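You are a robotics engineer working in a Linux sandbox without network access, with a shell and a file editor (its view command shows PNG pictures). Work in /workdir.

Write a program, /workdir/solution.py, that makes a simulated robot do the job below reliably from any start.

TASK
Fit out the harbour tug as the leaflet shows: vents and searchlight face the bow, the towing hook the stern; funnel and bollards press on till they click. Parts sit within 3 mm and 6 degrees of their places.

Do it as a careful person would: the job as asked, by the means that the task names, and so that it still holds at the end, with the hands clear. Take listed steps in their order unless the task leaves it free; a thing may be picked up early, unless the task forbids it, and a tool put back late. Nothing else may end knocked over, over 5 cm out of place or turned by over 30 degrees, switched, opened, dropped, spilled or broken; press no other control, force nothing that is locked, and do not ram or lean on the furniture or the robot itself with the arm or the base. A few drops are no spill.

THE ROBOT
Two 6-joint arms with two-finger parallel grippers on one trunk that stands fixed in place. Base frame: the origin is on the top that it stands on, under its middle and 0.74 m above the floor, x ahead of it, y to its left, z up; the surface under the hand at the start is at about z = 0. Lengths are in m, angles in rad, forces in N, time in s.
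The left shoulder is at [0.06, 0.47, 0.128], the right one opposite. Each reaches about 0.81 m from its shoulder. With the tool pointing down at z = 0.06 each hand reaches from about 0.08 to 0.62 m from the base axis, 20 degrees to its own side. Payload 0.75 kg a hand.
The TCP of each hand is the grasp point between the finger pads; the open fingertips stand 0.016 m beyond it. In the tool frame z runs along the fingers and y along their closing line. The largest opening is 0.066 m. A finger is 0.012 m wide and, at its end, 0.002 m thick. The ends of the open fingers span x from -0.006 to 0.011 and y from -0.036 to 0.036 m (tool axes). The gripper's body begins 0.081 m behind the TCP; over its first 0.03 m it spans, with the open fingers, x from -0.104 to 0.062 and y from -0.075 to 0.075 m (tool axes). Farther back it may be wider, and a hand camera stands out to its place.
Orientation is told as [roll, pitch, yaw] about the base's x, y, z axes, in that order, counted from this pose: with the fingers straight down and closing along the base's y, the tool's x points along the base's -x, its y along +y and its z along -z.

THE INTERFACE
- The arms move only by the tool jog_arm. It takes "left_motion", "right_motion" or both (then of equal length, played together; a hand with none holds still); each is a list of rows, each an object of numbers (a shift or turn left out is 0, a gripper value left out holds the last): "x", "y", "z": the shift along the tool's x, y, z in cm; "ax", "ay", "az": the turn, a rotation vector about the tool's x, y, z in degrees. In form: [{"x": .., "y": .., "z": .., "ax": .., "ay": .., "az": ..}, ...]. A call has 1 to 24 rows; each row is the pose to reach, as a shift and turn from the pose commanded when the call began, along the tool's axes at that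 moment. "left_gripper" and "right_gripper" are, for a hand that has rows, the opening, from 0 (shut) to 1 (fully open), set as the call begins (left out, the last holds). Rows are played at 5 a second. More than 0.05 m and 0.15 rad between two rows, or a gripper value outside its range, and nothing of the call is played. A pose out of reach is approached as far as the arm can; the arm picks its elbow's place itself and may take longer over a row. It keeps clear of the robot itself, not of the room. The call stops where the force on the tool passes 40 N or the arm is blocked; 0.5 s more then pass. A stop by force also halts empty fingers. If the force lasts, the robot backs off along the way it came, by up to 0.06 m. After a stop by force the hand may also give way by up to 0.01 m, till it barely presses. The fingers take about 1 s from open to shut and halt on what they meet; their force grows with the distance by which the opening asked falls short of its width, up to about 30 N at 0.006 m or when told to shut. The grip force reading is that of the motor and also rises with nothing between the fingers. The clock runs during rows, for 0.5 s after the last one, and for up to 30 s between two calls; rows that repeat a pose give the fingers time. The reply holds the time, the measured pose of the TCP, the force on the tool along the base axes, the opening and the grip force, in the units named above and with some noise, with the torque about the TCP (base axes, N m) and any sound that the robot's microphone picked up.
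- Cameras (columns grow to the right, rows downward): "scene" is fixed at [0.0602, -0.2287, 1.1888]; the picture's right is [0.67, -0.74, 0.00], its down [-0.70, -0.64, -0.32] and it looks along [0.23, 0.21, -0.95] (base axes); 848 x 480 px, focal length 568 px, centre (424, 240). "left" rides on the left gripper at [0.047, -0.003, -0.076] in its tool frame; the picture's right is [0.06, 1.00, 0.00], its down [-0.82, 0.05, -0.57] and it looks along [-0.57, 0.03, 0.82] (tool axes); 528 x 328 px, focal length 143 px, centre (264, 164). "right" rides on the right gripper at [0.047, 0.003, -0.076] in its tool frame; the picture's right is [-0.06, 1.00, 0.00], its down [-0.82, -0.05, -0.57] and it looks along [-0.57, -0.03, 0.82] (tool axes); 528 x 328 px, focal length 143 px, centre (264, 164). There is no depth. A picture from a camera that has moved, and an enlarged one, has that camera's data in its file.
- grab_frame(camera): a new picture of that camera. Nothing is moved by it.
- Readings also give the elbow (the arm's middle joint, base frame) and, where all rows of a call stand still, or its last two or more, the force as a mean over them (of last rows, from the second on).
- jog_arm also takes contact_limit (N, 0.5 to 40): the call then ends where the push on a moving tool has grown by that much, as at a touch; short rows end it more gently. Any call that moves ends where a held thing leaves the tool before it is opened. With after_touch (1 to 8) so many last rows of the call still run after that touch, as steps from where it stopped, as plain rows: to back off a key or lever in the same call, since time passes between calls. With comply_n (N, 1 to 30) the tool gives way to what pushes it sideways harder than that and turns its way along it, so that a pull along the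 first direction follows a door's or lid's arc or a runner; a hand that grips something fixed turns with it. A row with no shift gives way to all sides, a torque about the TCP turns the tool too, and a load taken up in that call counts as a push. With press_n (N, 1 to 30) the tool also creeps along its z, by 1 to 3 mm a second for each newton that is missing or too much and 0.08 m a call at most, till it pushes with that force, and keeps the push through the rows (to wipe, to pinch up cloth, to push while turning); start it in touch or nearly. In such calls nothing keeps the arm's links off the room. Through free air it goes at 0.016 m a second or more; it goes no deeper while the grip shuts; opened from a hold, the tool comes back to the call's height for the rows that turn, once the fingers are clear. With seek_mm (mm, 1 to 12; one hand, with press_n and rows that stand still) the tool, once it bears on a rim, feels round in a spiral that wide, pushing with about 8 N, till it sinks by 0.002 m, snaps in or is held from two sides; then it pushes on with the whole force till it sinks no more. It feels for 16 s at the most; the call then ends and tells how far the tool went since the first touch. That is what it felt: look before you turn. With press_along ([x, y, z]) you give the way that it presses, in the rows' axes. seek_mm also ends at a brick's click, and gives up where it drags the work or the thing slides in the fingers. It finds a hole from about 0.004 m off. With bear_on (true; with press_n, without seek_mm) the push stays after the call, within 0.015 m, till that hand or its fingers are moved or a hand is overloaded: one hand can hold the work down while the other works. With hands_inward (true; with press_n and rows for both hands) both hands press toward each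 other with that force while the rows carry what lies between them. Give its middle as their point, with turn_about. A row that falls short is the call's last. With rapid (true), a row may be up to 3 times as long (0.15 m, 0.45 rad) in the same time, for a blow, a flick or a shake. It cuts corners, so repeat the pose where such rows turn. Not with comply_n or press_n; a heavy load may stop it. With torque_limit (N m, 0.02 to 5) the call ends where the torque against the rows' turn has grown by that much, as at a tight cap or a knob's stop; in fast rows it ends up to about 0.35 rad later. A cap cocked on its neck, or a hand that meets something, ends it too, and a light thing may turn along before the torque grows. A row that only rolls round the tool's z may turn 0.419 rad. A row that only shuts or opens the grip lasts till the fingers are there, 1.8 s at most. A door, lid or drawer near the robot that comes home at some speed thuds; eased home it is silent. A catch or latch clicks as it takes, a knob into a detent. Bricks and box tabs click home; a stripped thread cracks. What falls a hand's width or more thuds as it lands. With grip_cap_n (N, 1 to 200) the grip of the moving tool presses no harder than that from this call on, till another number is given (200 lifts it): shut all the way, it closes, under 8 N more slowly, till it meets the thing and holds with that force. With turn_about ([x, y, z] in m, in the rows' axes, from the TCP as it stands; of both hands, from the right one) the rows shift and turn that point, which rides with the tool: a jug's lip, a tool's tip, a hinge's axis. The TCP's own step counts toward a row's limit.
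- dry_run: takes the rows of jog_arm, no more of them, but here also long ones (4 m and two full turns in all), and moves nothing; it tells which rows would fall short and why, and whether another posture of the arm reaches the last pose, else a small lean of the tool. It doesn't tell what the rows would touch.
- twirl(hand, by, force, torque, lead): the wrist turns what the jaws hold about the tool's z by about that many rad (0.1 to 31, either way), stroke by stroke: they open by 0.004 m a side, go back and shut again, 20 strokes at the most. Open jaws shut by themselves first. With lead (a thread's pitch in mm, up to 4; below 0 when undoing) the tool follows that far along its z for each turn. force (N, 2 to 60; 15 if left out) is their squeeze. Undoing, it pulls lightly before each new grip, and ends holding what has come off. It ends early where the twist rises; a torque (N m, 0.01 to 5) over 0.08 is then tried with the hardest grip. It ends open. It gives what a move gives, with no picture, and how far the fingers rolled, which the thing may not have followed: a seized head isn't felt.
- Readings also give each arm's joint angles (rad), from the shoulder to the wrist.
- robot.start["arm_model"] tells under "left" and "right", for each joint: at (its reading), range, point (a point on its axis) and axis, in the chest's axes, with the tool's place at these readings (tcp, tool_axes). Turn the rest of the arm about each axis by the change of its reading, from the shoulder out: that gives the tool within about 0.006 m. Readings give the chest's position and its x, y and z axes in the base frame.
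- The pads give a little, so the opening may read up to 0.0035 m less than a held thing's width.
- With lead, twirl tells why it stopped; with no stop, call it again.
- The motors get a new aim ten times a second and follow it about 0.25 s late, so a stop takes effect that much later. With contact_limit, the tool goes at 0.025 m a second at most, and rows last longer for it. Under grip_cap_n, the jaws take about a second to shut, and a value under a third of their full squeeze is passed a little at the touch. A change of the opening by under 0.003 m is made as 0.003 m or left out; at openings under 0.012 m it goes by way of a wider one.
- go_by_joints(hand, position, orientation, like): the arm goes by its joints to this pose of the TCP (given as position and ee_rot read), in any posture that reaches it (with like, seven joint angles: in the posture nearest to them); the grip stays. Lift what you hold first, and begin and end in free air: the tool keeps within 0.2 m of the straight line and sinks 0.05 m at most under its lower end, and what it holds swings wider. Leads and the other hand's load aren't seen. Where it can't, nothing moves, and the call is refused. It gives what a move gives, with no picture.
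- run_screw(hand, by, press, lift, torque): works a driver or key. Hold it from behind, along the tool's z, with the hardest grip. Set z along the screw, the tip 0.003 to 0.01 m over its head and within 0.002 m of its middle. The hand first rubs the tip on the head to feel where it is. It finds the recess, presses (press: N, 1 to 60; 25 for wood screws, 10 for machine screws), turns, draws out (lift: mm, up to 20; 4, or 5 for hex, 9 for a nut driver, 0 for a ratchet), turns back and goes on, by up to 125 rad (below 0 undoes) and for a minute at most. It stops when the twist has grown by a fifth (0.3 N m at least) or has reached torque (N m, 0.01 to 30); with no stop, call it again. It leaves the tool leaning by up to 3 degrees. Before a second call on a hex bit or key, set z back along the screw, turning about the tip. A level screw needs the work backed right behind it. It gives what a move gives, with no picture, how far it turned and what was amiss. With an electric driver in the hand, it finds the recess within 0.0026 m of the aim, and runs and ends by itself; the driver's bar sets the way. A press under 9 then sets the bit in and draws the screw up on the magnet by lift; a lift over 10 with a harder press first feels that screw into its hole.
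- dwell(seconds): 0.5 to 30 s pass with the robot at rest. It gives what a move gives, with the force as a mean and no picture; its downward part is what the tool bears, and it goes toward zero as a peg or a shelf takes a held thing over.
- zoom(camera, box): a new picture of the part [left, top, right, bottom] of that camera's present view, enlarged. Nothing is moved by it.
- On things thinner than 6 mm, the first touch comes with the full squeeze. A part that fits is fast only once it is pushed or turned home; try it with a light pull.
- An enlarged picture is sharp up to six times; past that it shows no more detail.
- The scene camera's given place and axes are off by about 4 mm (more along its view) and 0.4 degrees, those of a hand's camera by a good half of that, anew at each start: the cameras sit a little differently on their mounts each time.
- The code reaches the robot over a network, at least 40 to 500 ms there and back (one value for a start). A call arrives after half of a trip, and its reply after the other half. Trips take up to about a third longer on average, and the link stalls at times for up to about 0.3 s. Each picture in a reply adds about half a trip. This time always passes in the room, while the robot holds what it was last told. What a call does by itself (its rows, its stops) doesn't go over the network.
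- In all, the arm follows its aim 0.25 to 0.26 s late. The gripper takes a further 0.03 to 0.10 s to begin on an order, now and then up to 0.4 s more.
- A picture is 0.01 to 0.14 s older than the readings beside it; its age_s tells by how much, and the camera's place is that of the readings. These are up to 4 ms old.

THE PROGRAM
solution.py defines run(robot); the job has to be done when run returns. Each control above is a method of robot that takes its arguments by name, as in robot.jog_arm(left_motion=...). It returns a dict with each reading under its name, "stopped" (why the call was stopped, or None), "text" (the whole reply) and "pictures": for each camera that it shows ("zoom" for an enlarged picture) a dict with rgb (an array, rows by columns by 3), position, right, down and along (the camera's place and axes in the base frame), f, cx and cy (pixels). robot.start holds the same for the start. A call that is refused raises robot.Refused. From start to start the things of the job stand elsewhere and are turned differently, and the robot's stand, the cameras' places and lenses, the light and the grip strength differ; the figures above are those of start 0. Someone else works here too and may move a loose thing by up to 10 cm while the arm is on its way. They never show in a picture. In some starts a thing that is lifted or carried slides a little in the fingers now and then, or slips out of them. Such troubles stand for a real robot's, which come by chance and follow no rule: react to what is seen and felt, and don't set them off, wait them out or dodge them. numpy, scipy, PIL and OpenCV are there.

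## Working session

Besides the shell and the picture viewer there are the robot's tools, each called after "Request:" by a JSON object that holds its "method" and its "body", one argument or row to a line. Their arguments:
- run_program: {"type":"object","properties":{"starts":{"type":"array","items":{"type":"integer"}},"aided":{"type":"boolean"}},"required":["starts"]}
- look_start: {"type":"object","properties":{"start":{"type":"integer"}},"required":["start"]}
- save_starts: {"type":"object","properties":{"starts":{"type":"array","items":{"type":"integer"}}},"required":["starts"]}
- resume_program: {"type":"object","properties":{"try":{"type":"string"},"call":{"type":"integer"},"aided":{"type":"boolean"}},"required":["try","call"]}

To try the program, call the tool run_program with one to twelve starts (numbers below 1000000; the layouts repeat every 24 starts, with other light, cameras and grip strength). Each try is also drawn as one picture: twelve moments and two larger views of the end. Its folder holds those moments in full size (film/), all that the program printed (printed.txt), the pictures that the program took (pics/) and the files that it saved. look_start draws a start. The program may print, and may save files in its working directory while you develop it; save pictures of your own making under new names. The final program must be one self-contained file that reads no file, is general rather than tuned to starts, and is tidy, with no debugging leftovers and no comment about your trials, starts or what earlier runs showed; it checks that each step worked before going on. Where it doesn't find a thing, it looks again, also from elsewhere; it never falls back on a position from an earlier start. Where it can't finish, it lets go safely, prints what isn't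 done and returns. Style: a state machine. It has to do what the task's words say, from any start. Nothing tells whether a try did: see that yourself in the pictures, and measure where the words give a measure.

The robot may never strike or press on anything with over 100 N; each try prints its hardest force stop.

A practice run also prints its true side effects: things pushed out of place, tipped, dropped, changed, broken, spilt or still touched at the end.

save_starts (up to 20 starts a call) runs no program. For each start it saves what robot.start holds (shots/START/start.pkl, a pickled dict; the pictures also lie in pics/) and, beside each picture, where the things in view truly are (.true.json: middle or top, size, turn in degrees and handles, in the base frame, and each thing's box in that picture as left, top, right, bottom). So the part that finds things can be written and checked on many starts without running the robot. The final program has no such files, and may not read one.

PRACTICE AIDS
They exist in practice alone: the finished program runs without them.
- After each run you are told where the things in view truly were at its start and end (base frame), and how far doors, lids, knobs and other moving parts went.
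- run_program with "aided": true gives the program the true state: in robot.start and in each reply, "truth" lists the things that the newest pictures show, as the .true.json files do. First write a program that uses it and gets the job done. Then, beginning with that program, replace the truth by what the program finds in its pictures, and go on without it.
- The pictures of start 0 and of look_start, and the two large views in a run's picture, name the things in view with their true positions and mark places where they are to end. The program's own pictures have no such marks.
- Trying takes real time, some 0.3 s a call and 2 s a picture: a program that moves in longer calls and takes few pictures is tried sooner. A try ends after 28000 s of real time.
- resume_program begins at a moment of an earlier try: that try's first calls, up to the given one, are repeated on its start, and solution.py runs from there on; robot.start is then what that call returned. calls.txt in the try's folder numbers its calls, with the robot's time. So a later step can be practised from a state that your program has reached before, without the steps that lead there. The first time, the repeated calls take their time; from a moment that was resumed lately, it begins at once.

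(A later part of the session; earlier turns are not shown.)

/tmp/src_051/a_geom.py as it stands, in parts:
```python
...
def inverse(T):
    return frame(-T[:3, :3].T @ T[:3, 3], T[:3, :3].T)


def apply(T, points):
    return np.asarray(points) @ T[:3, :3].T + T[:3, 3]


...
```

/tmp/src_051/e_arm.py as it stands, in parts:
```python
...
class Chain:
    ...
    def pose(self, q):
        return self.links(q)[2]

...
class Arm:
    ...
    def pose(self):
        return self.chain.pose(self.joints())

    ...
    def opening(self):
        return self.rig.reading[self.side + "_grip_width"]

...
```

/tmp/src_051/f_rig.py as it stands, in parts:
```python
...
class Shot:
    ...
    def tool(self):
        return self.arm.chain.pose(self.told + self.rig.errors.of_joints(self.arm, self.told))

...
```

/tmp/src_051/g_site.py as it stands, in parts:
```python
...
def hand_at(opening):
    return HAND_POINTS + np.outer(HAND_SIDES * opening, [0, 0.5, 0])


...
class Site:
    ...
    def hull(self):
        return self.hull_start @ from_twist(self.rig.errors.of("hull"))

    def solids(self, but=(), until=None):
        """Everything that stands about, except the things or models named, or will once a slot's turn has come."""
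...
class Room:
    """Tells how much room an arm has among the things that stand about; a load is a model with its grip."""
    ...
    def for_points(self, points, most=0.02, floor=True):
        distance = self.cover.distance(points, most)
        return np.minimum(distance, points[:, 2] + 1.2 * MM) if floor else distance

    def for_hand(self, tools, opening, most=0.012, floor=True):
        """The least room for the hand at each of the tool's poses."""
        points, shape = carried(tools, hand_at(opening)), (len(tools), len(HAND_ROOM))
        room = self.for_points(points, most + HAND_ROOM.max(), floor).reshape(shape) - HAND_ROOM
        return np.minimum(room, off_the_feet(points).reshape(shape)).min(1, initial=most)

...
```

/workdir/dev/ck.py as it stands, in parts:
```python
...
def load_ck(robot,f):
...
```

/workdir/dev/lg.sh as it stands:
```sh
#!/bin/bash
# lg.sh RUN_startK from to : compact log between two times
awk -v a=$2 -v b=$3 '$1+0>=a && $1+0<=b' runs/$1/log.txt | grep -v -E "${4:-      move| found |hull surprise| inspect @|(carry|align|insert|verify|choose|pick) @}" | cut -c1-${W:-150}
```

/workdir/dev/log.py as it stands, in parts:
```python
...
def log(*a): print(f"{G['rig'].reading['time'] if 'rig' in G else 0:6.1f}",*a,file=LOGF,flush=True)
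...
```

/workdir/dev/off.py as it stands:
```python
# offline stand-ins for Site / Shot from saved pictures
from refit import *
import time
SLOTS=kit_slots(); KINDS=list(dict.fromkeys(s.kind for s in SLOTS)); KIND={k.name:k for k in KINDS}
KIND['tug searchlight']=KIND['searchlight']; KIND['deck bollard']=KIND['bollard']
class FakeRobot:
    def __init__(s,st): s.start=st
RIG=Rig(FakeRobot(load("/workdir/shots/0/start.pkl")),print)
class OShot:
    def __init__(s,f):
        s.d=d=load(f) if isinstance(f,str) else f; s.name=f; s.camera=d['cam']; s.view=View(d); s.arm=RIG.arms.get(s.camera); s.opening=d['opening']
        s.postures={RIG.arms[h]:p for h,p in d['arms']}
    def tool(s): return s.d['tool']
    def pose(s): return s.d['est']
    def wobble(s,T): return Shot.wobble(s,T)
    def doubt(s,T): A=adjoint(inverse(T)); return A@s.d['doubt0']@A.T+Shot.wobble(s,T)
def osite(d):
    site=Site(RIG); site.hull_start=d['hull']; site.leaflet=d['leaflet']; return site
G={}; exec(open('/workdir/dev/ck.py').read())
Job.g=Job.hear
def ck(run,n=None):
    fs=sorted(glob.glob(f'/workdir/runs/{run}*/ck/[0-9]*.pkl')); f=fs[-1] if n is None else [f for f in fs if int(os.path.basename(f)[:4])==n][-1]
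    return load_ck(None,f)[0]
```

```bash
cd /workdir && W=150 dev/lg.sh 051_start3181 600 1400 'hull surprise|fingers|move \[|insert @|bear ' | grep -vE "#[0-9]+ grip" | head -230 | cut -c1-130
```

```text
 601.6 verify @500
 601.6    ground [-0.3 -0.2  0.2 -0.1  0.   0. ]
 601.6    #195 seated True bollard sup0.88 n122 tint0.06 sh1.00 s16 [ 0.1 -0.  -0.3 -0.  -0.1 -0.4] v []
 601.6 press @502
 602.9    ground [-0.2 -0.1  0.1 -0.   0.  -0. ]
 607.0    HEAR True press
 607.0    TEXT heard: snap
 607.0    click True bollard F 15
 611.1 verify @510
 611.1    ground [ 0.  -0.3 -0.1 -0.  -0.  -0. ]
 611.1    #198 seated True bollard sup0.86 n156 tint0.06 sh1.00 s18 [-0.1 -0.1 -0.5 -0.1  0.1 -0.1] v []
 611.1 choose @512
 611.1 plan_move @512
 611.1 approach @512 bollard right w12 [22d o20 c2.9 sk14|22d o15 c1.0] stage [ 404. -358.    7.]
 625.5    #199 confirm bollard sup0.78 n140 tint0.65 sh1.00 s68 [-2.1 -1.3 -0.3 -0.  -0.  -0.6]
 625.5 pick @516
 632.9    grasp True bollard w 13.3 of 12.0
 633.9 carry @522
 641.5 align @524
 641.5    #201 confirm cowl vent sup0.51 n15 tint0.05 sh0.16 s-0 [-0.2 -1.9  0.2 -0.   0.  -0.2]
 641.5 set_down @526
 648.1 choose @532
 648.1 plan_move @532
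 648.1 approach @532 bollard right w12 [38d o15 c2.1 sk0|52d o6 c4.0] seat [170. -40.   7.]
 655.7    #202 confirm bollard sup0.73 n126 tint0.81 sh1.00 s84 [ 4.5 -4.6 -1.3 -0.1 -0.  -0.2]
 655.7 approach @535 bollard right w12 [38d o15 c3.2 sk0|52d o6 c4.0] seat [174. -45.   6.]
 656.7    #203 confirm bollard sup0.73 n142 tint0.73 sh1.00 s81 [ 0.3 -0.3 -0.4 -0.1  0.  -0.3]
 656.7 pick @537
 664.2    grasp True bollard w 13.3 of 12.0
 665.2 carry @544
 671.3 align @545
 671.3    ground [-0.1 -0.1  0.1 -0.   0.  -0. ]
 676.7    TRY bollard True 1 [ 0.8  0.7  1.2  1.6  1.  -0.3] rise 1.5 lean 53
 680.3 verify @556
 680.3    ground [ 0.3  0.3 -0.1  0.  -0.  -0. ]
 680.3    #208 seated True bollard sup0.65 n226 tint0.34 sh1.00 s38 [-0.2  0.5  1.2  0.  -0.3  0. ] v []
 680.3 press @558
 682.9    ground [ 0.2 -0.   0.1 -0.  -0.   0. ]
 688.3    HEAR True press
 688.3    TEXT heard: snap
 688.3    click True bollard F 27
 692.2 verify @567
 692.2    ground [-0.2 -0.1 -0.2 -0.1  0.   0.1]
 692.2    #211 seated True bollard sup0.81 n157 tint0.50 sh1.00 s48 [ 0.  -0.1 -0.6  0.2  0.   0.1] v []
 692.2 choose @569
 692.2 plan_move @569
 692.2 approach @569 bollard right w12 [8d o14 c0.1 sk0|8d o14 c0.2] stage [ 236. -160.    8.]
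 695.2    #212 confirm bollard sup0.83 n159 tint0.85 sh1.00 s99 [-1.7 -0.8 -1.9 -0.  -0.  -0.4]
 695.2 pick @571
 701.9    grasp True bollard w 13.6 of 12.0
 702.9 carry @577
 710.5 align @579
 710.5 set_down @581
 717.4 choose @587
 717.4 plan_move @587
 717.4 approach @587 bollard right w12 [38d o15 c2.1 sk0|53d o10 c4.6] seat [170. -40.   7.]
 724.5    #215 confirm bollard sup0.71 n128 tint0.83 sh1.00 s81 [-1.  -1.6 -1.5 -0.1  0.   0.5]
 724.5 pick @590
 731.6    grasp True bollard w 13.3 of 12.0
 732.6 carry @596
 739.6 align @598
 739.6    ground [ 0.2  0.2  0.7  0.1  0.1 -0.1]
 746.2    TRY bollard False 1 [ 1.4  0.7 13.1  0.1 -1.7  0.6] rise 13.4 lean 53
 752.0    TRY bollard False 2 [-1.3 -0.1 13.3  2.8 -1.   0.8] rise 13.8 lean 55
 756.6    TRY bollard False 3 [ 2.   1.1 10.8  0.  -0.9  0.9] rise 10.9 lean 51
 761.1    TRY bollard False 4 [-1.7  0.1 11.   0.3 -0.3 -0. ] rise 11.1 lean 51
 765.5    TRY bollard False 5 [ 0.6  0.7 12.7  2.1 -1.2  0.4] rise 13.1 lean 53
 769.9    TRY bollard False 6 [ 1.6 -1.6 12.1  0.6 -0.1 -0.8] rise 12.2 lean 52
 771.8 carry @641
 772.8 align @642
 772.8    ground [ 0.3  0.   0.4  0.   0.  -0.1]
 777.2    TRY bollard False 7 [ 1.3 -1.4 12.6  0.6 -0.4 -0.2] rise 12.7 lean 52
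 781.8    TRY bollard False 8 [ 0.   1.4 10.6 -1.7 -2.4  0.6] rise 11.0 lean 52
 785.7    TRY bollard False 9 [-2.1 -1.5 12.1  0.7 -0.5  0.1] rise 12.2 lean 55
 790.4    TRY bollard False 10 [ 6.4  1.9 11.3  0.5  0.1 -0.7] rise 11.4 lean 55
 794.2    TRY bollard False 11 [-0.6  0.6 11.1  0.6 -0.1  0. ] rise 11.2 lean 56
 797.9    TRY bollard False 12 [ 5.1  1.3 12.7  0.5 -0.1 -0.7] rise 12.8 lean 57
 799.8 carry @678
 805.2 align @679
 805.2    #238 confirm cowl vent sup0.66 n19 tint0.11 sh0.22 s5 [ 0.6 -3.   0.5 -0.  -0.  -0.8]
 805.2    #238 confirm funnel sup0.00 n0 tint0.00 sh0.00 s0 [0. 0. 0. 0. 0. 0.]
 805.2 set_down @681
 811.2 choose @686
 811.2 plan_move @686
 811.2 approach @686 bollard right w12 [37d o15 c2.9 sk0|53d o10 c4.6] seat [170. -40.   7.]
 812.4    #239 confirm bollard sup0.67 n127 tint0.81 sh1.00 s76 [ 0.4  0.9 -1.  -0.  -0.  -0. ]
 812.4 pick @688
 821.5    grasp True bollard w 13.6 of 12.0
 822.4 carry @696
 827.6 align @697
 827.6    ground [ 0.2  0.2  0.3  0.   0.  -0.1]
 832.6    TRY bollard False 1 [ 1.9 -0.2 12.5  0.3 -0.3 -0.3] rise 12.5 lean 53
 838.5    TRY bollard False 2 [ 1.7  0.5 11.4 -0.1 -0.8  0.7] rise 11.5 lean 53
 842.4    TRY bollard False 3 [ 0.6  0.1 11.8  0.3 -0.6  0.1] rise 11.9 lean 53
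 847.8    TRY bollard False 4 [ 1.6  0.9 12.7  1.6 -1.3  0.7] rise 12.9 lean 52
 853.0    TRY bollard False 5 [-0.4  0.2 12.6  2.  -1.2  0.3] rise 13.0 lean 52
 857.0    TRY bollard False 6 [ 0.8  0.  12.8  0.4 -0.1 -0.1] rise 12.9 lean 50
 858.9 carry @739
 859.9 align @740
 859.9    ground [ 0.2  0.1  0.5  0.1  0.  -0.1]
 863.3    TRY bollard False 7 [-2.  -1.2 12.2  0.9 -0.1 -0. ] rise 12.4 lean 50
 867.8    TRY bollard False 8 [-0.1  0.3 13.3  0.4 -1.1  0.5] rise 13.5 lean 50
 874.0    TRY bollard False 9 [-1.4 -0.  11.5 -0.3 -2.2  0.7] rise 11.9 lean 50
 877.1    TRY bollard False 10 [ 3.2 -1.5 13.7  0.4  0.  -0.4] rise 13.8 lean 51
 881.8    TRY bollard False 11 [-0.8  0.4 11.5  0.5 -1.6  0.5] rise 11.8 lean 52
 887.3    TRY bollard False 12 [ 0.8  0.7 12.6 -0.4 -1.5  0.7] rise 12.8 lean 52
 889.2 carry @779
 890.6 align @780
 890.6    ground [ 0.2 -0.1  0.3  0.   0.   0.1]
 897.3    TRY bollard False 13 [ 1.6  1.1 11.6 -1.3 -1.7  0.5] rise 12.0 lean 54
 901.1    TRY bollard False 14 [-1.7 -0.7 11.2  0.5 -0.3  0.2] rise 11.3 lean 56
 905.8    TRY bollard False 15 [ 1.  -1.7 13.2  0.6 -0.4 -0.8] rise 13.3 lean 56
 908.7    TRY bollard False 16 [ 3.9  2.  13.   0.6 -0.2 -0.7] rise 13.1 lean 56
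 913.7    TRY bollard False 17 [ 0.   3.3 13.9  0.6 -0.6 -0.7] rise 14.0 lean 59
 915.6 carry @813
 921.1 align @814
 921.1    #272 confirm funnel sup0.00 n0 tint0.00 sh0.00 s0 [0. 0. 0. 0. 0. 0.]
 921.1 set_down @816
 926.9 choose @821
 926.9 plan_move @821
 926.9 approach @821 bollard right w12 [38d o15 c2.9 sk0|53d o10 c4.6] seat [170. -40.   7.]
 928.7    #273 confirm bollard sup0.67 n131 tint0.83 sh1.00 s80 [ 1.2  0.3 -1.1 -0.1 -0.1  0.7]
 928.7 pick @823
 936.9    grasp True bollard w 13.3 of 12.0
 937.8 carry @830
 943.0 align @831
 943.0    ground [-0.7  0.1  0.5  0.   0.1 -0. ]
 948.8    TRY bollard False 1 [ 0.8  0.6 12.2  1.5 -1.6  0.6] rise 12.5 lean 54
 954.0    TRY bollard False 2 [ 0.3  0.1 11.5  2.  -0.9  0. ] rise 11.9 lean 54
 960.0    TRY bollard False 3 [ 1.4  0.2 13.5  1.4 -1.8  0.2] rise 13.8 lean 52
 963.0    TRY bollard False 4 [-1.2 -0.8 13.5  0.4 -0.3 -0.1] rise 13.6 lean 52
 967.7    TRY bollard False 5 [-0.5  0.6 12.2  0.5 -1.7 -0.2] rise 12.6 lean 52
 973.2    TRY bollard False 6 [ 1.9  1.2 13.   0.8 -0.7  0.3] rise 13.1 lean 53
 974.9 carry @874
 976.1 align @875
 976.1    ground [0.1 0.1 0.2 0.1 0.  0.1]
 982.8    TRY bollard False 7 [-0.1  0.4 12.7 -1.3 -0.8  1. ] rise 12.9 lean 53
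 986.9    TRY bollard False 8 [ 3.  -1.3 11.1  0.6 -0.5 -0.8] rise 11.2 lean 55
 988.6 carry @892
 989.9 align @893
 989.9    ground [0.  0.1 0.1 0.  0.  0. ]
 995.3    TRY bollard False 9 [ 1.  -1.1 12.5  0.6 -0.2 -0.3] rise 12.6 lean 53
1001.5    TRY bollard False 10 [ 1.2  2.7 14.2 -1.4 -2.1  0.1] rise 14.6 lean 54
1004.7    TRY bollard False 11 [ 1.5 -1.3 11.7  0.5 -0.4 -0.7] rise 11.8 lean 56
1009.4    TRY bollard False 12 [ 0.7  0.8 12.9  1.7 -1.7  1.1] rise 13.3 lean 57
1011.1 carry @921
1012.0 align @922
1012.0    ground [0.1 0.2 0.7 0.2 0.1 0. ]
1016.2    TRY bollard False 13 [-2.8 -0.1 12.3  0.3  0.1 -0. ] rise 12.3 lean 55
1022.3    TRY bollard False 14 [-1.8  2.1 12.1  1.4 -1.6  0.2] rise 12.4 lean 56
1025.2    TRY bollard False 15 [ 0.4 -2.  15.2  0.5 -0.2  0.1] rise 15.3 lean 55
1031.4    TRY bollard False 16 [ 0.5  0.8 12.9  1.1 -1.8  0.2] rise 13.1 lean 55
1035.3    TRY bollard False 17 [-1.3 -2.2 14.   0.6 -0.5 -0.4] rise 14.2 lean 54
1041.5    TRY bollard False 18 [  0.3   0.4  12.2 -21.6  -3.3  -0.8] rise 15.8 lean 55
1043.2 carry @964
1047.6 align @965
1047.6 set_down @967
1053.2 choose @972
1053.2 plan_move @972
1053.2 approach @972 bollard right w12 [37d o15 c2.9 sk0|53d o10 c4.6] seat [170. -40.   7.]
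1054.8    #313 confirm bollard sup0.68 n129 tint0.83 sh1.00 s79 [ 0.2 -1.4 -1.  -0.   0.   0.7]
1054.8 pick @974
1061.9    grasp True bollard w 13.6 of 12.0
1062.9 carry @980
1068.0 align @981
1068.0    ground [-0.7  0.3  0.6  0.   0.1 -0.1]
1074.0    TRY bollard False 1 [ 0.3  0.3 12.6 -0.1 -1.5  0.6] rise 12.9 lean 54
1078.4    TRY bollard False 2 [ 1.2 -1.7 12.8  0.7 -1.7  1. ] rise 13.1 lean 55
1083.6    TRY bollard False 3 [ 2.2  0.9 13.6 -0.9 -1.3  0.3] rise 13.8 lean 55
1090.0    TRY bollard False 4 [ 0.5 -0.5 12.5  1.2 -1.8  0.8] rise 12.8 lean 57
1096.3    TRY bollard False 5 [-0.2 -0.1 13.8 -0.2 -2.  -0.4] rise 14.1 lean 57
1102.3    TRY bollard False 6 [ 0.1 -0.5 13.1  1.8 -1.8  0.3] rise 13.4 lean 59
1104.2 carry @1029
1109.9 align @1030
1109.9 set_down @1032
1115.8 choose @1037
1115.8 plan_move @1037
1115.8 approach @1037 bollard right w12 [38d o15 c2.9 sk0|53d o10 c4.6] seat [170. -40.   7.]
1116.8    #330 confirm bollard sup0.67 n128 tint0.79 sh1.00 s74 [-0.1  0.3 -1.1 -0.   0.  -0. ]
1116.8 pick @1039
1123.7    grasp True bollard w 13.6 of 12.0
1124.9 carry @1045
1130.1 align @1046
1130.1    ground [ 0.1 -0.1  0.2  0.   0.   0. ]
1136.6    TRY bollard False 1 [ 0.7  1.3 10.3 -0.1 -1.   0.1] rise 10.4 lean 53
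1141.8    TRY bollard False 2 [ 0.5  0.3 12.8  0.6 -1.8  0.9] rise 13.1 lean 54
1147.2    TRY bollard False 3 [-1.2 -0.7 13.6  1.2 -1.3  0.4] rise 13.9 lean 54
1153.1    TRY bollard False 4 [-1.9  0.7 12.   0.8 -1.4  0.4] rise 12.3 lean 53
1156.0    TRY bollard False 5 [ 3.2 -2.2 10.5  0.7 -0.2 -0.1] rise 10.7 lean 52
1161.3    TRY bollard False 6 [-1.7  0.9 12.3  0.9 -1.6 -0.2] rise 12.6 lean 53
1163.3 carry @1091
1164.8 align @1092
1164.8    ground [ 0.4  0.1 -0.  -0.  -0.1 -0.2]
1169.3    TRY bollard False 7 [-0.8 -2.6 12.   0.6 -0.5 -0.1] rise 12.1 lean 51
1174.0    TRY bollard False 8 [ 2.   2.6 11.6  0.3 -0.1 -0.7] rise 11.6 lean 51
1177.1    TRY bollard False 9 [ 2.8  2.3 12.7  0.5  0.1 -0.4] rise 12.8 lean 52
1182.3    TRY bollard False 10 [ 0.5  0.5 11.9 -3.  -1.   0.3] rise 12.5 lean 53
1185.4    TRY bollard False 11 [ 1.5 -0.1 11.1  0.3  0.1  0.3] rise 11.2 lean 56
1188.5    TRY bollard False 12 [ 0.9  0.5 10.1  0.5 -0.2 -0.3] rise 10.2 lean 56
1190.2 carry @1126
1191.3 align @1127
1191.3    ground [ 0.3 -0.1  0.1 -0.   0.   0. ]
1195.5    TRY bollard False 13 [-0.4  0.4 12.5  0.6 -0.4 -0.1] rise 12.6 lean 57
1200.1    TRY bollard False 14 [-2.3 -1.5 13.5  0.5 -0.1 -0. ] rise 13.6 lean 57
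1204.6    TRY bollard False 15 [-2.   0.  12.7  0.2 -0.9  0.1] rise 12.9 lean 56
1209.2    TRY bollard False 16 [-3.7  0.  11.6  0.4 -0.2 -0. ] rise 11.7 lean 57
1213.7    TRY bollard False 17 [ 1.6  0.4 12.4  0.6 -0.1 -0.4] rise 12.5 lean 57
1217.5    TRY bollard False 18 [-0.1  2.8 11.8  0.4 -0.3 -0.5] rise 11.9 lean 57
1219.3 carry @1165
1224.7 align @1166
1224.7 set_down @1168
1230.5 choose @1173
1230.5 plan_move @1173
1230.5 approach @1173 bollard right w12 [38d o15 c2.9 sk0|53d o10 c4.6] seat [170. -40.   7.]
1231.7    #363 confirm bollard sup0.66 n126 tint0.82 sh1.00 s74 [ 0.2 -0.2 -1.1 -0.  -0.   0.4]
1231.7 pick @1175
1239.5    grasp True bollard w 13.6 of 12.0
1240.5 carry @1182
1245.8 align @1183
1245.8    ground [-0.8  0.3  0.5  0.1  0.1  0.1]
1252.5    TRY bollard False 1 [ 2.7  0.1 11.1 -2.3 -0.1  0.4] rise 11.5 lean 53
1255.6    TRY bollard False 2 [-1.1  1.1 12.8  0.7 -0.2 -0.1] rise 13.0 lean 56
1257.5 carry @1199
1262.9 align @1200
1262.9    #370 confirm funnel sup0.00 n0 tint0.00 sh0.00 s0 [0. 0. 0. 0. 0. 0.]
1262.9 set_down @1202
1268.9 choose @1207
1268.9 plan_move @1207
1268.9 approach @1207 bollard right w12 [38d o15 c2.9 sk0|53d o10 c4.6] seat [170. -40.   7.]
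1270.0    #371 confirm bollard sup0.67 n128 tint0.79 sh1.00 s74 [-0.3  1.8 -1.1 -0.  -0.   0.1]
```

```bash
cd /workdir && W=150 dev/lg.sh 051_start3181 1268 1400 'hull surprise|fingers|move \[|insert @' | grep -vE "#[0-9]+ grip" | tail -42 | cut -c1-130; grep -n "bollard" src/d_with_kit.py; python3 dev/show.py 051_start3181 216 217 218 220 222 225
```

```text
1336.6    bear 2.5 left 2.8 at [ 0.3  0.8  5.2  0.4 -0.7  0.3]
1337.9    bear 5.0 left 5.0 at [ 0.3  0.8  5.1  0.9 -0.9  0.6]
1339.1    TRY bollard False 10 [ 0.   0.  11.8  0.5 -1.1  0.5] rise 12.0 lean 49
1341.2    bear 2.5 left 2.8 at [ 0.2  0.   5.3  0.7 -0.5  0.3]
1342.6    bear 5.0 left 4.9 at [ 0.1  0.1  5.2  1.4 -1.   0.6]
1343.8    TRY bollard False 11 [ 0.8  0.8 11.7  2.  -0.8  0.5] rise 12.1 lean 50
1345.9    bear 2.5 left 4.3 at [ 1.7 -1.   6.8  0.8 -0.2 -0.3]
1346.8    TRY bollard False 12 [ 2.6 -1.3 11.6  0.7 -0.2 -0.3] rise 11.7 lean 49
1348.6 carry @1304
1349.7 align @1305
1349.7    ground [ 0.5  0.1 -0.1 -0.  -0.1 -0.2]
1353.1    bear 2.5 left 2.2 at [-0.6 -0.3  4.7  0.6 -0.2  0. ]
1354.5    bear 5.0 left 4.4 at [-0.   0.1  4.6  1.3 -0.6  0.3]
1355.6    TRY bollard False 13 [-0.5 -0.1 11.6  1.8 -0.8  0.4] rise 11.9 lean 48
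1359.2    bear 2.5 left 2.5 at [-0.4 -0.7  4.9  0.6 -0.5 -0. ]
1360.8    bear 5.0 left 4.6 at [ 0.1 -0.2  4.8  1.5 -1.   0.1]
1361.9    TRY bollard False 14 [ 0.6 -0.3 11.9  2.6 -1.   0.1] rise 12.3 lean 47
1364.0    bear 2.5 left 5.3 at [-0.7 -2.4  7.7  0.2 -0.3  0. ]
1365.0    TRY bollard False 15 [-1.3 -2.8 11.9  0.  -0.3 -0.1] rise 11.9 lean 45
1367.0    bear 2.5 left 5.3 at [ 1.1  2.4  7.9  0.9  0.  -0.8]
1367.9    TRY bollard False 16 [ 0.9  2.4 13.9  0.9  0.  -0.7] rise 14.1 lean 46
1370.9    bear 2.5 left 2.4 at [ 0.1  0.2  4.9  0.6 -0.4  0.1]
1372.3    bear 5.0 left 4.5 at [ 0.2  0.1  4.7  1.4 -0.8  0.7]
1373.4    TRY bollard False 17 [ 0.3  0.3 10.7  1.  -0.8  0.6] rise 10.9 lean 47
1375.5    bear 2.5 left 5.0 at [-1.8 -1.2  7.6  0.8 -0.4 -0.1]
1376.5    TRY bollard False 18 [-2.8 -1.5 11.5  0.8 -0.3  0.1] rise 11.6 lean 47
1378.2 carry @1343
1380.9 align @1344
1380.9    ground [-0.3 -0.  -0.2 -0.1  0.   0.1]
1383.2    bear 2.5 left 5.0 at [ 0.1  3.8  7.5  0.5 -0.5 -0.2]
1384.2    TRY bollard False 19 [-0.3  3.5 10.8  0.3 -0.4 -0.5] rise 10.9 lean 47
1388.2    bear 2.5 left -1.3 at [ 0.3  1.3  1.2  0.1  0.1 -0.5]
1389.5    HEAR True insert
1389.5    TEXT heard: snap
1389.5    bear 5.0 left -0.1 at [ 0.6  0.8 -0.   0.2  0.  -0.8]
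1389.5    TRY bollard True 20 [ 0.5 -0.1 -0.2 -2.5  0.5 -0.7] rise 0.2 lean 51
1395.4 verify @1361
1395.4    ground [-0.  -0.1 -0.1 -0.  -0.   0. ]
1395.4    #413 seated True bollard sup0.74 n176 tint0.27 sh0.96 s34 [ 0.4  0.2  0.1  0.4 -0.  -0. ] v []
1395.4 choose @1363
1395.4 plan_move @1363
1395.4 approach @1363 anchor winch right w28 [38d o14 c2.2 sk0|37d o14 c1.2] seat [ 183. -386.   14.]
122:    bitt = Kind("bollard", bollard(), ROUND, shaft(12, [10], depth=3.0) + pinch(2, 22, [[0, 0, 11]], 1.0, 3.0, 17),
```

View /workdir/t1.png

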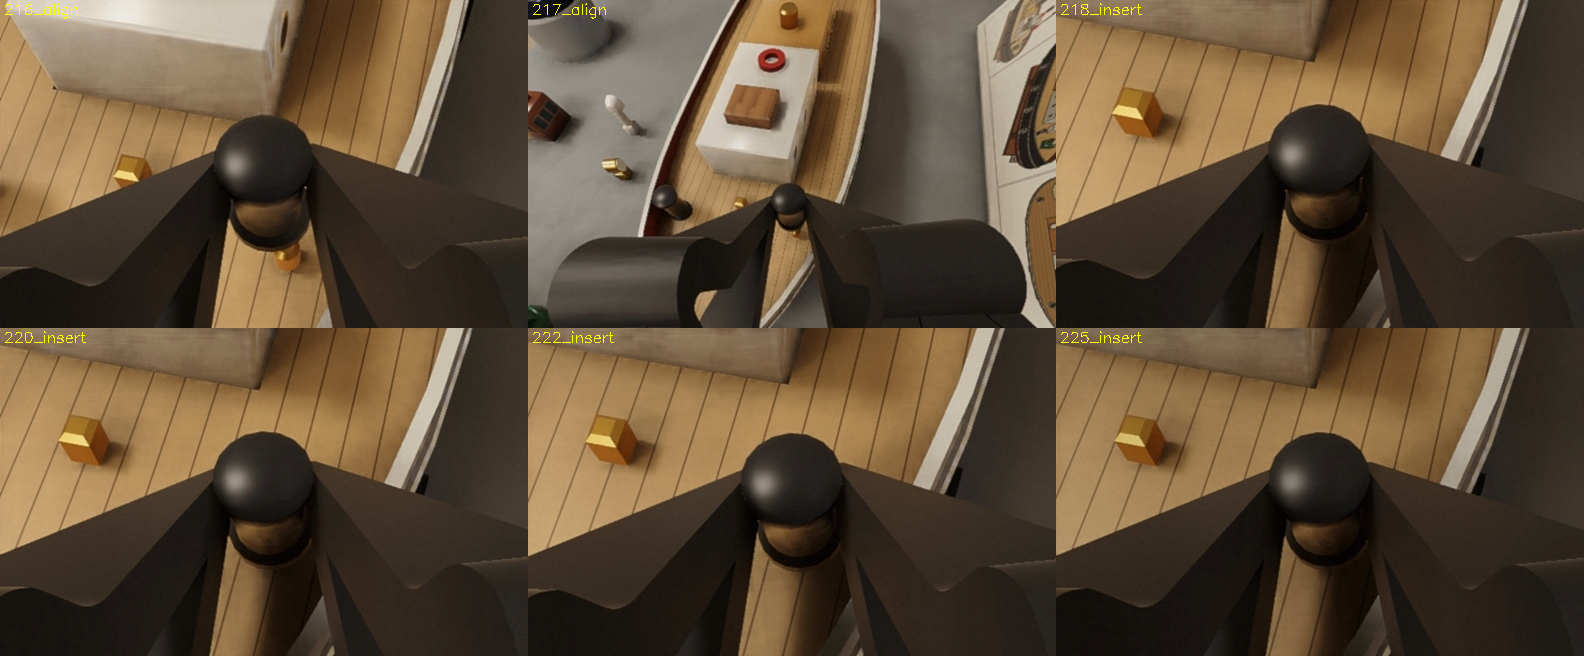

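```bash
cd /workdir && ls runs/051_start3181/ck | grep align | tr '\n' ' '; grep -n "def hull_model" -B12 -A42 src/d_things.py; cat > dev/x2.py <<'E'
import sys
from w6 import *
for p in sys.argv[1:]:
    job=load_ck(None,p)[0]
    s=job.site; lv=job.move.leave; th=job.thing
    room=Room(s.solids())
    pts=apply(lv.tool,hand_at(0.0133)); d=room.for_points(pts,0.03)
    print(p[-16:],'tool z in hull',np.round(s.hull()[:3,:3].T@lv.tool[:3,2],2),'x',np.round(s.hull()[:3,:3].T@lv.tool[:3,0],2),'cost',round(lv.cost,1),'seat',np.round(apply(inverse(s.hull()),job.move.target.pose[:3,3])*1000))
    for k in np.argsort(d)[:4]:
        print('   ',round(d[k]*1000,1),'hand',np.round(hand_at(0.0133)[k]*1000),'hull',np.round(apply(inverse(s.hull()),pts[k])*1000))
E
python3 dev/x2.py runs/051_start3181/ck/{0545,0598,0697,0831,0981,1046,1305,1344}_align.pkl
```

```text
0144_align.pkl 0169_align.pkl 0193_align.pkl 0217_align.pkl 0250_align.pkl 0278_align.pkl 0280_align.pkl 0299_align.pkl 0317_align.pkl 0328_align.pkl 0352_align.pkl 0383_align.pkl 0424_align.pkl 0445_align.pkl 0524_align.pkl 0545_align.pkl 0579_align.pkl 0598_align.pkl 0642_align.pkl 0679_align.pkl 0697_align.pkl 0740_align.pkl 0780_align.pkl 0814_align.pkl 0831_align.pkl 0875_align.pkl 0893_align.pkl 0922_align.pkl 0965_align.pkl 0981_align.pkl 1030_align.pkl 1046_align.pkl 1092_align.pkl 1127_align.pkl 1166_align.pkl 1183_align.pkl 1200_align.pkl 1217_align.pkl 1265_align.pkl 1305_align.pkl 1344_align.pkl 1373_align.pkl 1400_align.pkl 1424_align.pkl 1448_align.pkl 1476_align.pkl 1503_align.pkl 1542_align.pkl 1574_align.pkl 1576_align.pkl 1605_align.pkl 1634_align.pkl 24-
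25-
26-def portholes(width, places, z, diameter):
27-    ring = oval(0, diameter, sides=12)
28-    return [drawn_lines(np.c_[ring[:, 0] + x, np.full(12, side * width / 2), ring[:, 1] + z], [0, side, 0], crease=0.7)
29-            for side in (1, -1) for x in places]
30-
31-
32-def prism(outline, bottom, top):
33-    return Solid([np.c_[outline, np.broadcast_to(z, len(outline))] for z in (bottom, top)])
34-
35-
36:def hull_model():
37-    """The hull on its stand: x runs to the bow, from between the hatches; z runs up from the table."""
38-    stations = np.arange(23)
39-    x = 8 - 220 * np.cos(np.pi * stations / 22)
40-    y = [0, 12.84, 24.88, 36, 45.79, 54, 60.41, 64.97, 67.89, 69.41, 69.9, 69.9, 69.69, 68.09, 64.74, 59.3, 51.99,
41-         43.14, 33.12, 23.07, 13.26, 5.18, 0]
42-    z = DECK + np.interp(stations, [0, 12, 13, 14, 15, 16, 17, 18, 19, 22],
43-                         [6.94, 7.38, 8.15, 9.52, 11.2, 13.17, 15.29, 17.62, 19.12, 22.03])
44-    half = np.c_[x, y, z]
45-    outer = np.r_[half, half[-2:0:-1] * [1, -1, 1]]
46-    faces, corners = (unit(np.cross(UP, np.roll(outer, -1, 0) - np.roll(outer, k, 0))) for k in (0, 1))
47-    inner = outer - 3.15 * corners
48-    lines = [drawn_lines(inner, UP, tone=(0, 0, 1)), drawn_lines(outer, UP, faces, crease=0, tone=[-0.33] * 3)]
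49-    lines += [drawn_lines(oblong(DECK, 93, 59, side * 50.5), UP, tone=(-1, 0, 0.6)) for side in (1, -1)]
50-    fittings = [pin(6, DECK, 8, x, side * y) for x, y in ((-157, 37), (130, 40)) for side in (1, -1)]
51-    fittings += [stud(length, width, DECK, 8, x)
52-                 for x, length, width in ((-167, 22, 6), (-111, 6, 6), (118, 6, 6), (163, 8, 18))]
53-    plan = outer[:, :2]
54-    rail = [prism(np.r_[plan[[k - 1, k]], inner[[k, k - 1], :2]], DECK, outer[[k - 1, k, k, k - 1], 2])
55-            for k in range(len(outer))]
56-    deck = [prism(clipped(plan + 2 * corners[:, :2], low, high), BAY_FLOOR, DECK) for low, high in (
57-        ((-300, -99), (-97, 99)), ((97, -99), (300, 99)), ((-97, 29.5), (97, 99)), ((-97, -99), (97, -29.5)),
58-        ((-4, -30), (4, 30)))]
59-    body = Solid([np.c_[plan[::2] * scale, np.full(22, z)] for z, scale in (
60-        (12, (0.72, 0.45)), (25, (0.85, 0.73)), (45, (0.96, 0.97)), (BAY_FLOOR, (1.0, 1.05)))])
61-    return Model(fittings, lines, rail + deck + [body, block(296, 96, 0, 8, x=4), block(350, 30, 0, 20, x=4)])
62-
63-
64-def clipped(outline, low, high):
65-    """The part of a convex outline that lies within a box."""
66-    box = np.float32([low, (high[0], low[1]), high, (low[0], high[1])])
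67-    return cv2.intersectConvexConvex(np.float32(outline), box)[1][:, 0].astype(float)
68-
69-
70-def leaflet_model():
71-    """The leaflet on its prop, from the middle of its lower edge; x runs away from the reader."""
72-    lean = frame(axes=rot_y(-60 * DEG))
73-    return Model([block(299, 423, -1.5, 0, x=149.5, place=lean)], bulk=[block(190, 423, 0, 3, x=98)])
74-
75-
76-def ballast_weight(length=33.9, width=25.8, height=22, rounding=1):
77-    return Model([block(length, width, 0, height, "lead", rounding)])
78-
k/0545_align.pkl tool z in hull [-0.4  -0.69 -0.61] x [-0.3  -0.53  0.79] cost 4.2 seat [130. -40.  78.]
    3.7 hand [-2. -7. 16.] hull [136. -43.  84.]
    3.7 hand [-2. -7. 16.] hull [136. -43.  84.]
    3.7 hand [-2.  7. 16.] hull [124. -37.  84.]
    3.7 hand [-2.  7. 16.] hull [124. -37.  84.]
k/0598_align.pkl tool z in hull [-0.77 -0.21 -0.61] x [-0.59 -0.16  0.79] cost 7.7 seat [130.  40.  78.]
    -1.2 hand [-6.  8. -2.] hull [145.  53.  89.]
    -1.2 hand [-6. 11.  5.] hull [139.  54.  85.]
    -0.9 hand [-6.  9.  3.] hull [142.  53.  86.]
    -0.9 hand [-2. 12.  6.] hull [136.  54.  88.]
k/0697_align.pkl tool z in hull [-0.76 -0.2  -0.61] x [-0.59 -0.16  0.79] cost 7.8 seat [130.  40.  78.]
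    -1.2 hand [-6.  8. -2.] hull [144.  52.  89.]
    -1.2 hand [-5. 13.  5.] hull [137.  55.  85.]
    -1.1 hand [-7. 11.  2.] hull [141.  54.  86.]
    -0.9 hand [-2. 13.  3.] hull [137.  56.  89.]
k/0831_align.pkl tool z in hull [-0.76 -0.2  -0.61] x [-0.59 -0.16  0.79] cost 7.7 seat [130.  40.  78.]
    -1.2 hand [-6. 11.  5.] hull [139.  54.  86.]
    -1.1 hand [-6.  8. -2.] hull [145.  53.  90.]
    -0.9 hand [-6.  9.  3.] hull [141.  53.  86.]
    -0.9 hand [-2. 12.  6.] hull [136.  54.  89.]
k/0981_align.pkl tool z in hull [-0.77 -0.21 -0.61] x [-0.59 -0.16  0.79] cost 8.0 seat [130.  40.  78.]
    -1.5 hand [-6. 11.  5.] hull [140.  54.  85.]
    -1.2 hand [-6.  9.  3.] hull [142.  53.  86.]
    -1.2 hand [-2. 12.  6.] hull [137.  54.  88.]
    -0.9 hand [-6.  8. -2.] hull [146.  53.  89.]
k/1046_align.pkl tool z in hull [-0.76  0.2  -0.61] x [-0.59  0.16  0.79] cost 8.2 seat [130.  40.  78.]
    -1.5 hand [-11.  14. -11.] hull [161.  47.  90.]
    -1.3 hand [-13.  14. -15.] hull [166.  45.  91.]
    -1.0 hand [-9. 15. -4.] hull [155.  49.  87.]
    -1.0 hand [-4. 15. -1.] hull [150.  50.  89.]
k/1305_align.pkl tool z in hull [-0.66 -0.33 -0.68] x [-0.57 -0.37  0.73] cost 6.9 seat [130.  40.  78.]
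    -1.0 hand [-3. 12.  7.] hull [132.  56.  88.]
    -0.7 hand [-5.  9.  6.] hull [135.  54.  86.]
    -0.7 hand [-6. 11.  5.] hull [135.  56.  87.]
    -0.4 hand [-6.  9.  3.] hull [138.  56.  87.]
k/1344_align.pkl tool z in hull [-0.6   0.41 -0.68] x [-0.61  0.31  0.73] cost 6.8 seat [130.  40.  78.]
    1.8 hand [-10.  19.  -9.] hull [163.  43.  94.]
    2.0 hand [-11.  18. -10.] hull [164.  42.  94.]
    2.7 hand [-9. 17. -5.] hull [158.  43.  92.]
    2.9 hand [ -9.  19. -10.] hull [162.  43.  95.]
```

```bash
cd /workdir && cat > dev/x3.py <<'E'
import sys,re
from w6 import *
rows=[]
for run in sorted(glob.glob('runs/04[3-9]_*')+glob.glob('runs/05*')+glob.glob('runs/03[5-9]_*')):
    if not os.path.exists(run+'/log.txt'): continue
    L=open(run+'/log.txt').read().split('\n')
    for i,l in enumerate(L):
        m=re.search(r' align @(\d+)',l)
        if not m: continue
        tries=[]
        for l2 in L[i+1:]:
            if ' align @' in l2 or ' choose @' in l2: break
            t=re.search(r'TRY (.*) (True|False) (\d+)',l2)
            if t: tries.append(t.group(2)[0]); name=t.group(1)
        if not tries: continue
        p=f'{run}/ck/{int(m.group(1)):04d}_align.pkl'
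        if not os.path.exists(p): continue
        try: job=load_ck(None,p)[0]
        except Exception as e: continue
        lv=job.move.leave; room=Room(job.site.solids())
        d=room.for_points(apply(lv.tool,hand_at(job.arm.opening())),0.012).min()
        r=room.for_hand(lv.tool[None],job.move.width)[0]
        rows.append((name,round(d*1000,1),round(r*1000,1),round(lv.cost,1),''.join(tries),run[5:],m.group(1)))
pickle.dump(rows,open('/tmp/rows.pkl','wb'))
print(len(rows))
for r in sorted(rows,key=lambda r:r[1])[:70]: print(r)
E
time python3 dev/x3.py 2>&1 | sed 's/np.float64//g'
```

```text
867
('bollard', (-1.5), (-1.6), (6.5), 'FT', '035_start2024', '421')
('bollard', (-1.5), (-1.3), (8.0), 'FFFFFF', '051_start3181', '981')
('bollard', (-1.5), (-1.4), (8.2), 'FFFFFF', '051_start3181', '1046')
('bollard', (-1.5), (-1.1), (8.3), 'FFFFFF', '051_start3181', '1127')
('bollard', (-1.4), (-1.6), (8.2), 'FFFFFF', '051_start3181', '922')
('bollard', (-1.3), (-0.7), (8.1), 'FF', '051_start3181', '875')
('bollard', (-1.3), (-1.5), (8.1), 'FFFF', '051_start3181', '893')
('bollard', (-1.3), (-1.3), (7.4), 'FFFFFF', '051_start3181', '1092')
('bollard', (-1.2), (-1.2), (7.3), 'FFFFFF', '035_start2021', '385')
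('bollard', (-1.2), (-1.2), (6.2), 'FFFFFF', '035_start2024', '374')
('bollard', (-1.2), (-1.4), (7.7), 'FFFFFF', '051_start3181', '598')
('bollard', (-1.2), (-1.5), (7.8), 'FFFFFF', '051_start3181', '697')
('bollard', (-1.2), (-1.1), (7.7), 'FFFFFF', '051_start3181', '831')
('bollard', (-1.2), (-1.0), (7.8), 'FFFFFF', '051_start3181', '1265')
('bollard', (-1.1), (-0.8), (8.3), 'FFFFF', '051_start3181', '780')
('bollard', (-1.1), (-0.7), (8.4), 'FF', '051_start3181', '1183')
('bollard', (-1.0), (-1.3), (7.5), 'FFFFFF', '051_start3181', '642')
('bollard', (-1.0), (-1.3), (7.5), 'FFFFFF', '051_start3181', '740')
('bollard', (-1.0), (-1.3), (8.0), 'FFFFFF', '051_start3181', '1217')
('bollard', (-1.0), (-1.1), (6.9), 'FFFFFF', '051_start3181', '1305')
('bollard', (-0.9), (-1.4), (8.1), 'T', '047_start2053', '612')
('bollard', (-0.8), (-1.1), (6.4), 'FFFFFF', '050_start3070', '430')
('bollard', (-0.8), (-0.8), (7.1), 'FT', '051_start3023', '491')
('bollard', (-0.7), (-0.7), (6.4), 'FFFFFF', '035_start2024', '334')
('bollard', (0.0), (0.0), (6.2), 'T', '051_start3047', '458')
('bollard', (0.4), (0.4), (5.0), 'FT', '035_start2017', '482')
('bollard', (0.4), (0.4), (5.6), 'T', '051_start3021', '415')
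('cowl vent', (0.6), (0.6), (4.9), 'T', '047_start2054', '616')
('bollard', (0.7), (0.7), (7.7), 'T', '035_start2026', '473')
('anchor winch', (0.9), (0.9), (3.0), 'T', '035_start2017', '536')
('cowl vent', (1.0), (1.0), (3.7), 'T', '050_start3022', '638')
('cowl vent', (1.3), (1.3), (3.3), 'T', '050_start3094', '611')
('bollard', (1.4), (0.6), (6.1), 'T', '050_start3038', '391')
('cowl vent', (1.4), (1.4), (3.2), 'T', '050_start3046', '582')
('bollard', (1.5), (1.5), (3.9), 'T', '035_start2022', '304')
('cowl vent', (1.5), (1.5), (3.1), 'T', '050_start3070', '657')
('cowl vent', (1.7), (1.7), (2.3), 'T', '035_start2024', '657')
('cowl vent', (1.7), (1.7), (2.2), 'FT', '051_start3036', '729')
('cowl vent', (1.8), (1.8), (2.0), 'T', '035_start2023', '580')
('engine casing', (1.8), (1.8), (2.1), 'T', '048_start3037', '312')
('cowl vent', (1.8), (1.8), (2.8), 'T', '051_start3023', '655')
('bollard', (1.8), (2.1), (6.8), 'FT', '051_start3181', '1344')
('cowl vent', (1.9), (1.2), (3.1), 'T', '051_start3006', '591')
('bollard', (2.0), (2.0), (3.4), 'T', '047_start2054', '474')
('bollard', (2.0), (2.0), (3.1), 'T', '050_start3038', '502')
('cowl vent', (2.0), (2.0), (2.7), 'T', '051_start3047', '622')
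('cowl vent', (2.1), (2.1), (2.0), 'T', '035_start2019', '648')
('bollard', (2.1), (1.7), (6.9), 'T', '035_start2020', '313')
('cowl vent', (2.1), (2.1), (1.8), 'T', '050_start3062', '591')
('bollard', (2.2), (2.3), (3.3), 'T', '051_start3023', '373')
('bollard', (2.2), (2.3), (3.0), 'T', '051_start3047', '356')
('anchor winch', (2.3), (2.3), (1.7), 'FF', '035_start2017', '522')
('bollard', (2.3), (2.4), (3.0), 'T', '035_start2024', '532')
('cowl vent', (2.3), (2.3), (1.5), 'T', '035_start2026', '589')
('cowl vent', (2.3), (2.3), (1.6), 'T', '035_start2027', '652')
('cowl vent', (2.3), (2.3), (1.7), 'T', '038_start2035', '681')
('cowl vent', (2.3), (2.3), (3.3), 'T', '050_start3009', '653')
('bollard', (2.4), (2.1), (6.3), 'FFT', '050_start3014', '407')
('cowl vent', (2.4), (2.4), (3.1), 'T', '050_start3033', '635')
('bollard', (2.4), (2.4), (2.7), 'T', '050_start3062', '450')
('cowl vent', (2.4), (2.4), (1.7), 'T', '051_start3030', '699')
('wheelhouse roof', (2.5), (3.0), (0.9), 'FT', '035_start2019', '766')
('bollard', (2.5), (2.6), (2.9), 'T', '035_start2021', '328')
('wheelhouse roof', (2.5), (3.0), (0.0), 'FFFFFF', '035_start2023', '682')
('wheelhouse roof', (2.5), (2.9), (0.0), 'FFFFT', '035_start2023', '721')
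('bollard', (2.5), (2.5), (5.8), 'FT', '047_start2054', '416')
('wheelhouse roof', (2.5), (3.0), (0.0), 'FFFFT', '050_start3070', '765')
('cowl vent', (2.5), (2.5), (1.5), 'T', '050_start3086', '596')
('cowl vent', (2.5), (2.5), (1.4), 'T', '051_start3012', '581')
('wheelhouse roof', (2.6), (3.0), (0.1), 'T', '038_start2035', '797')
real	1m49.129s
user	1m47.470s
sys	0m0.763s
```

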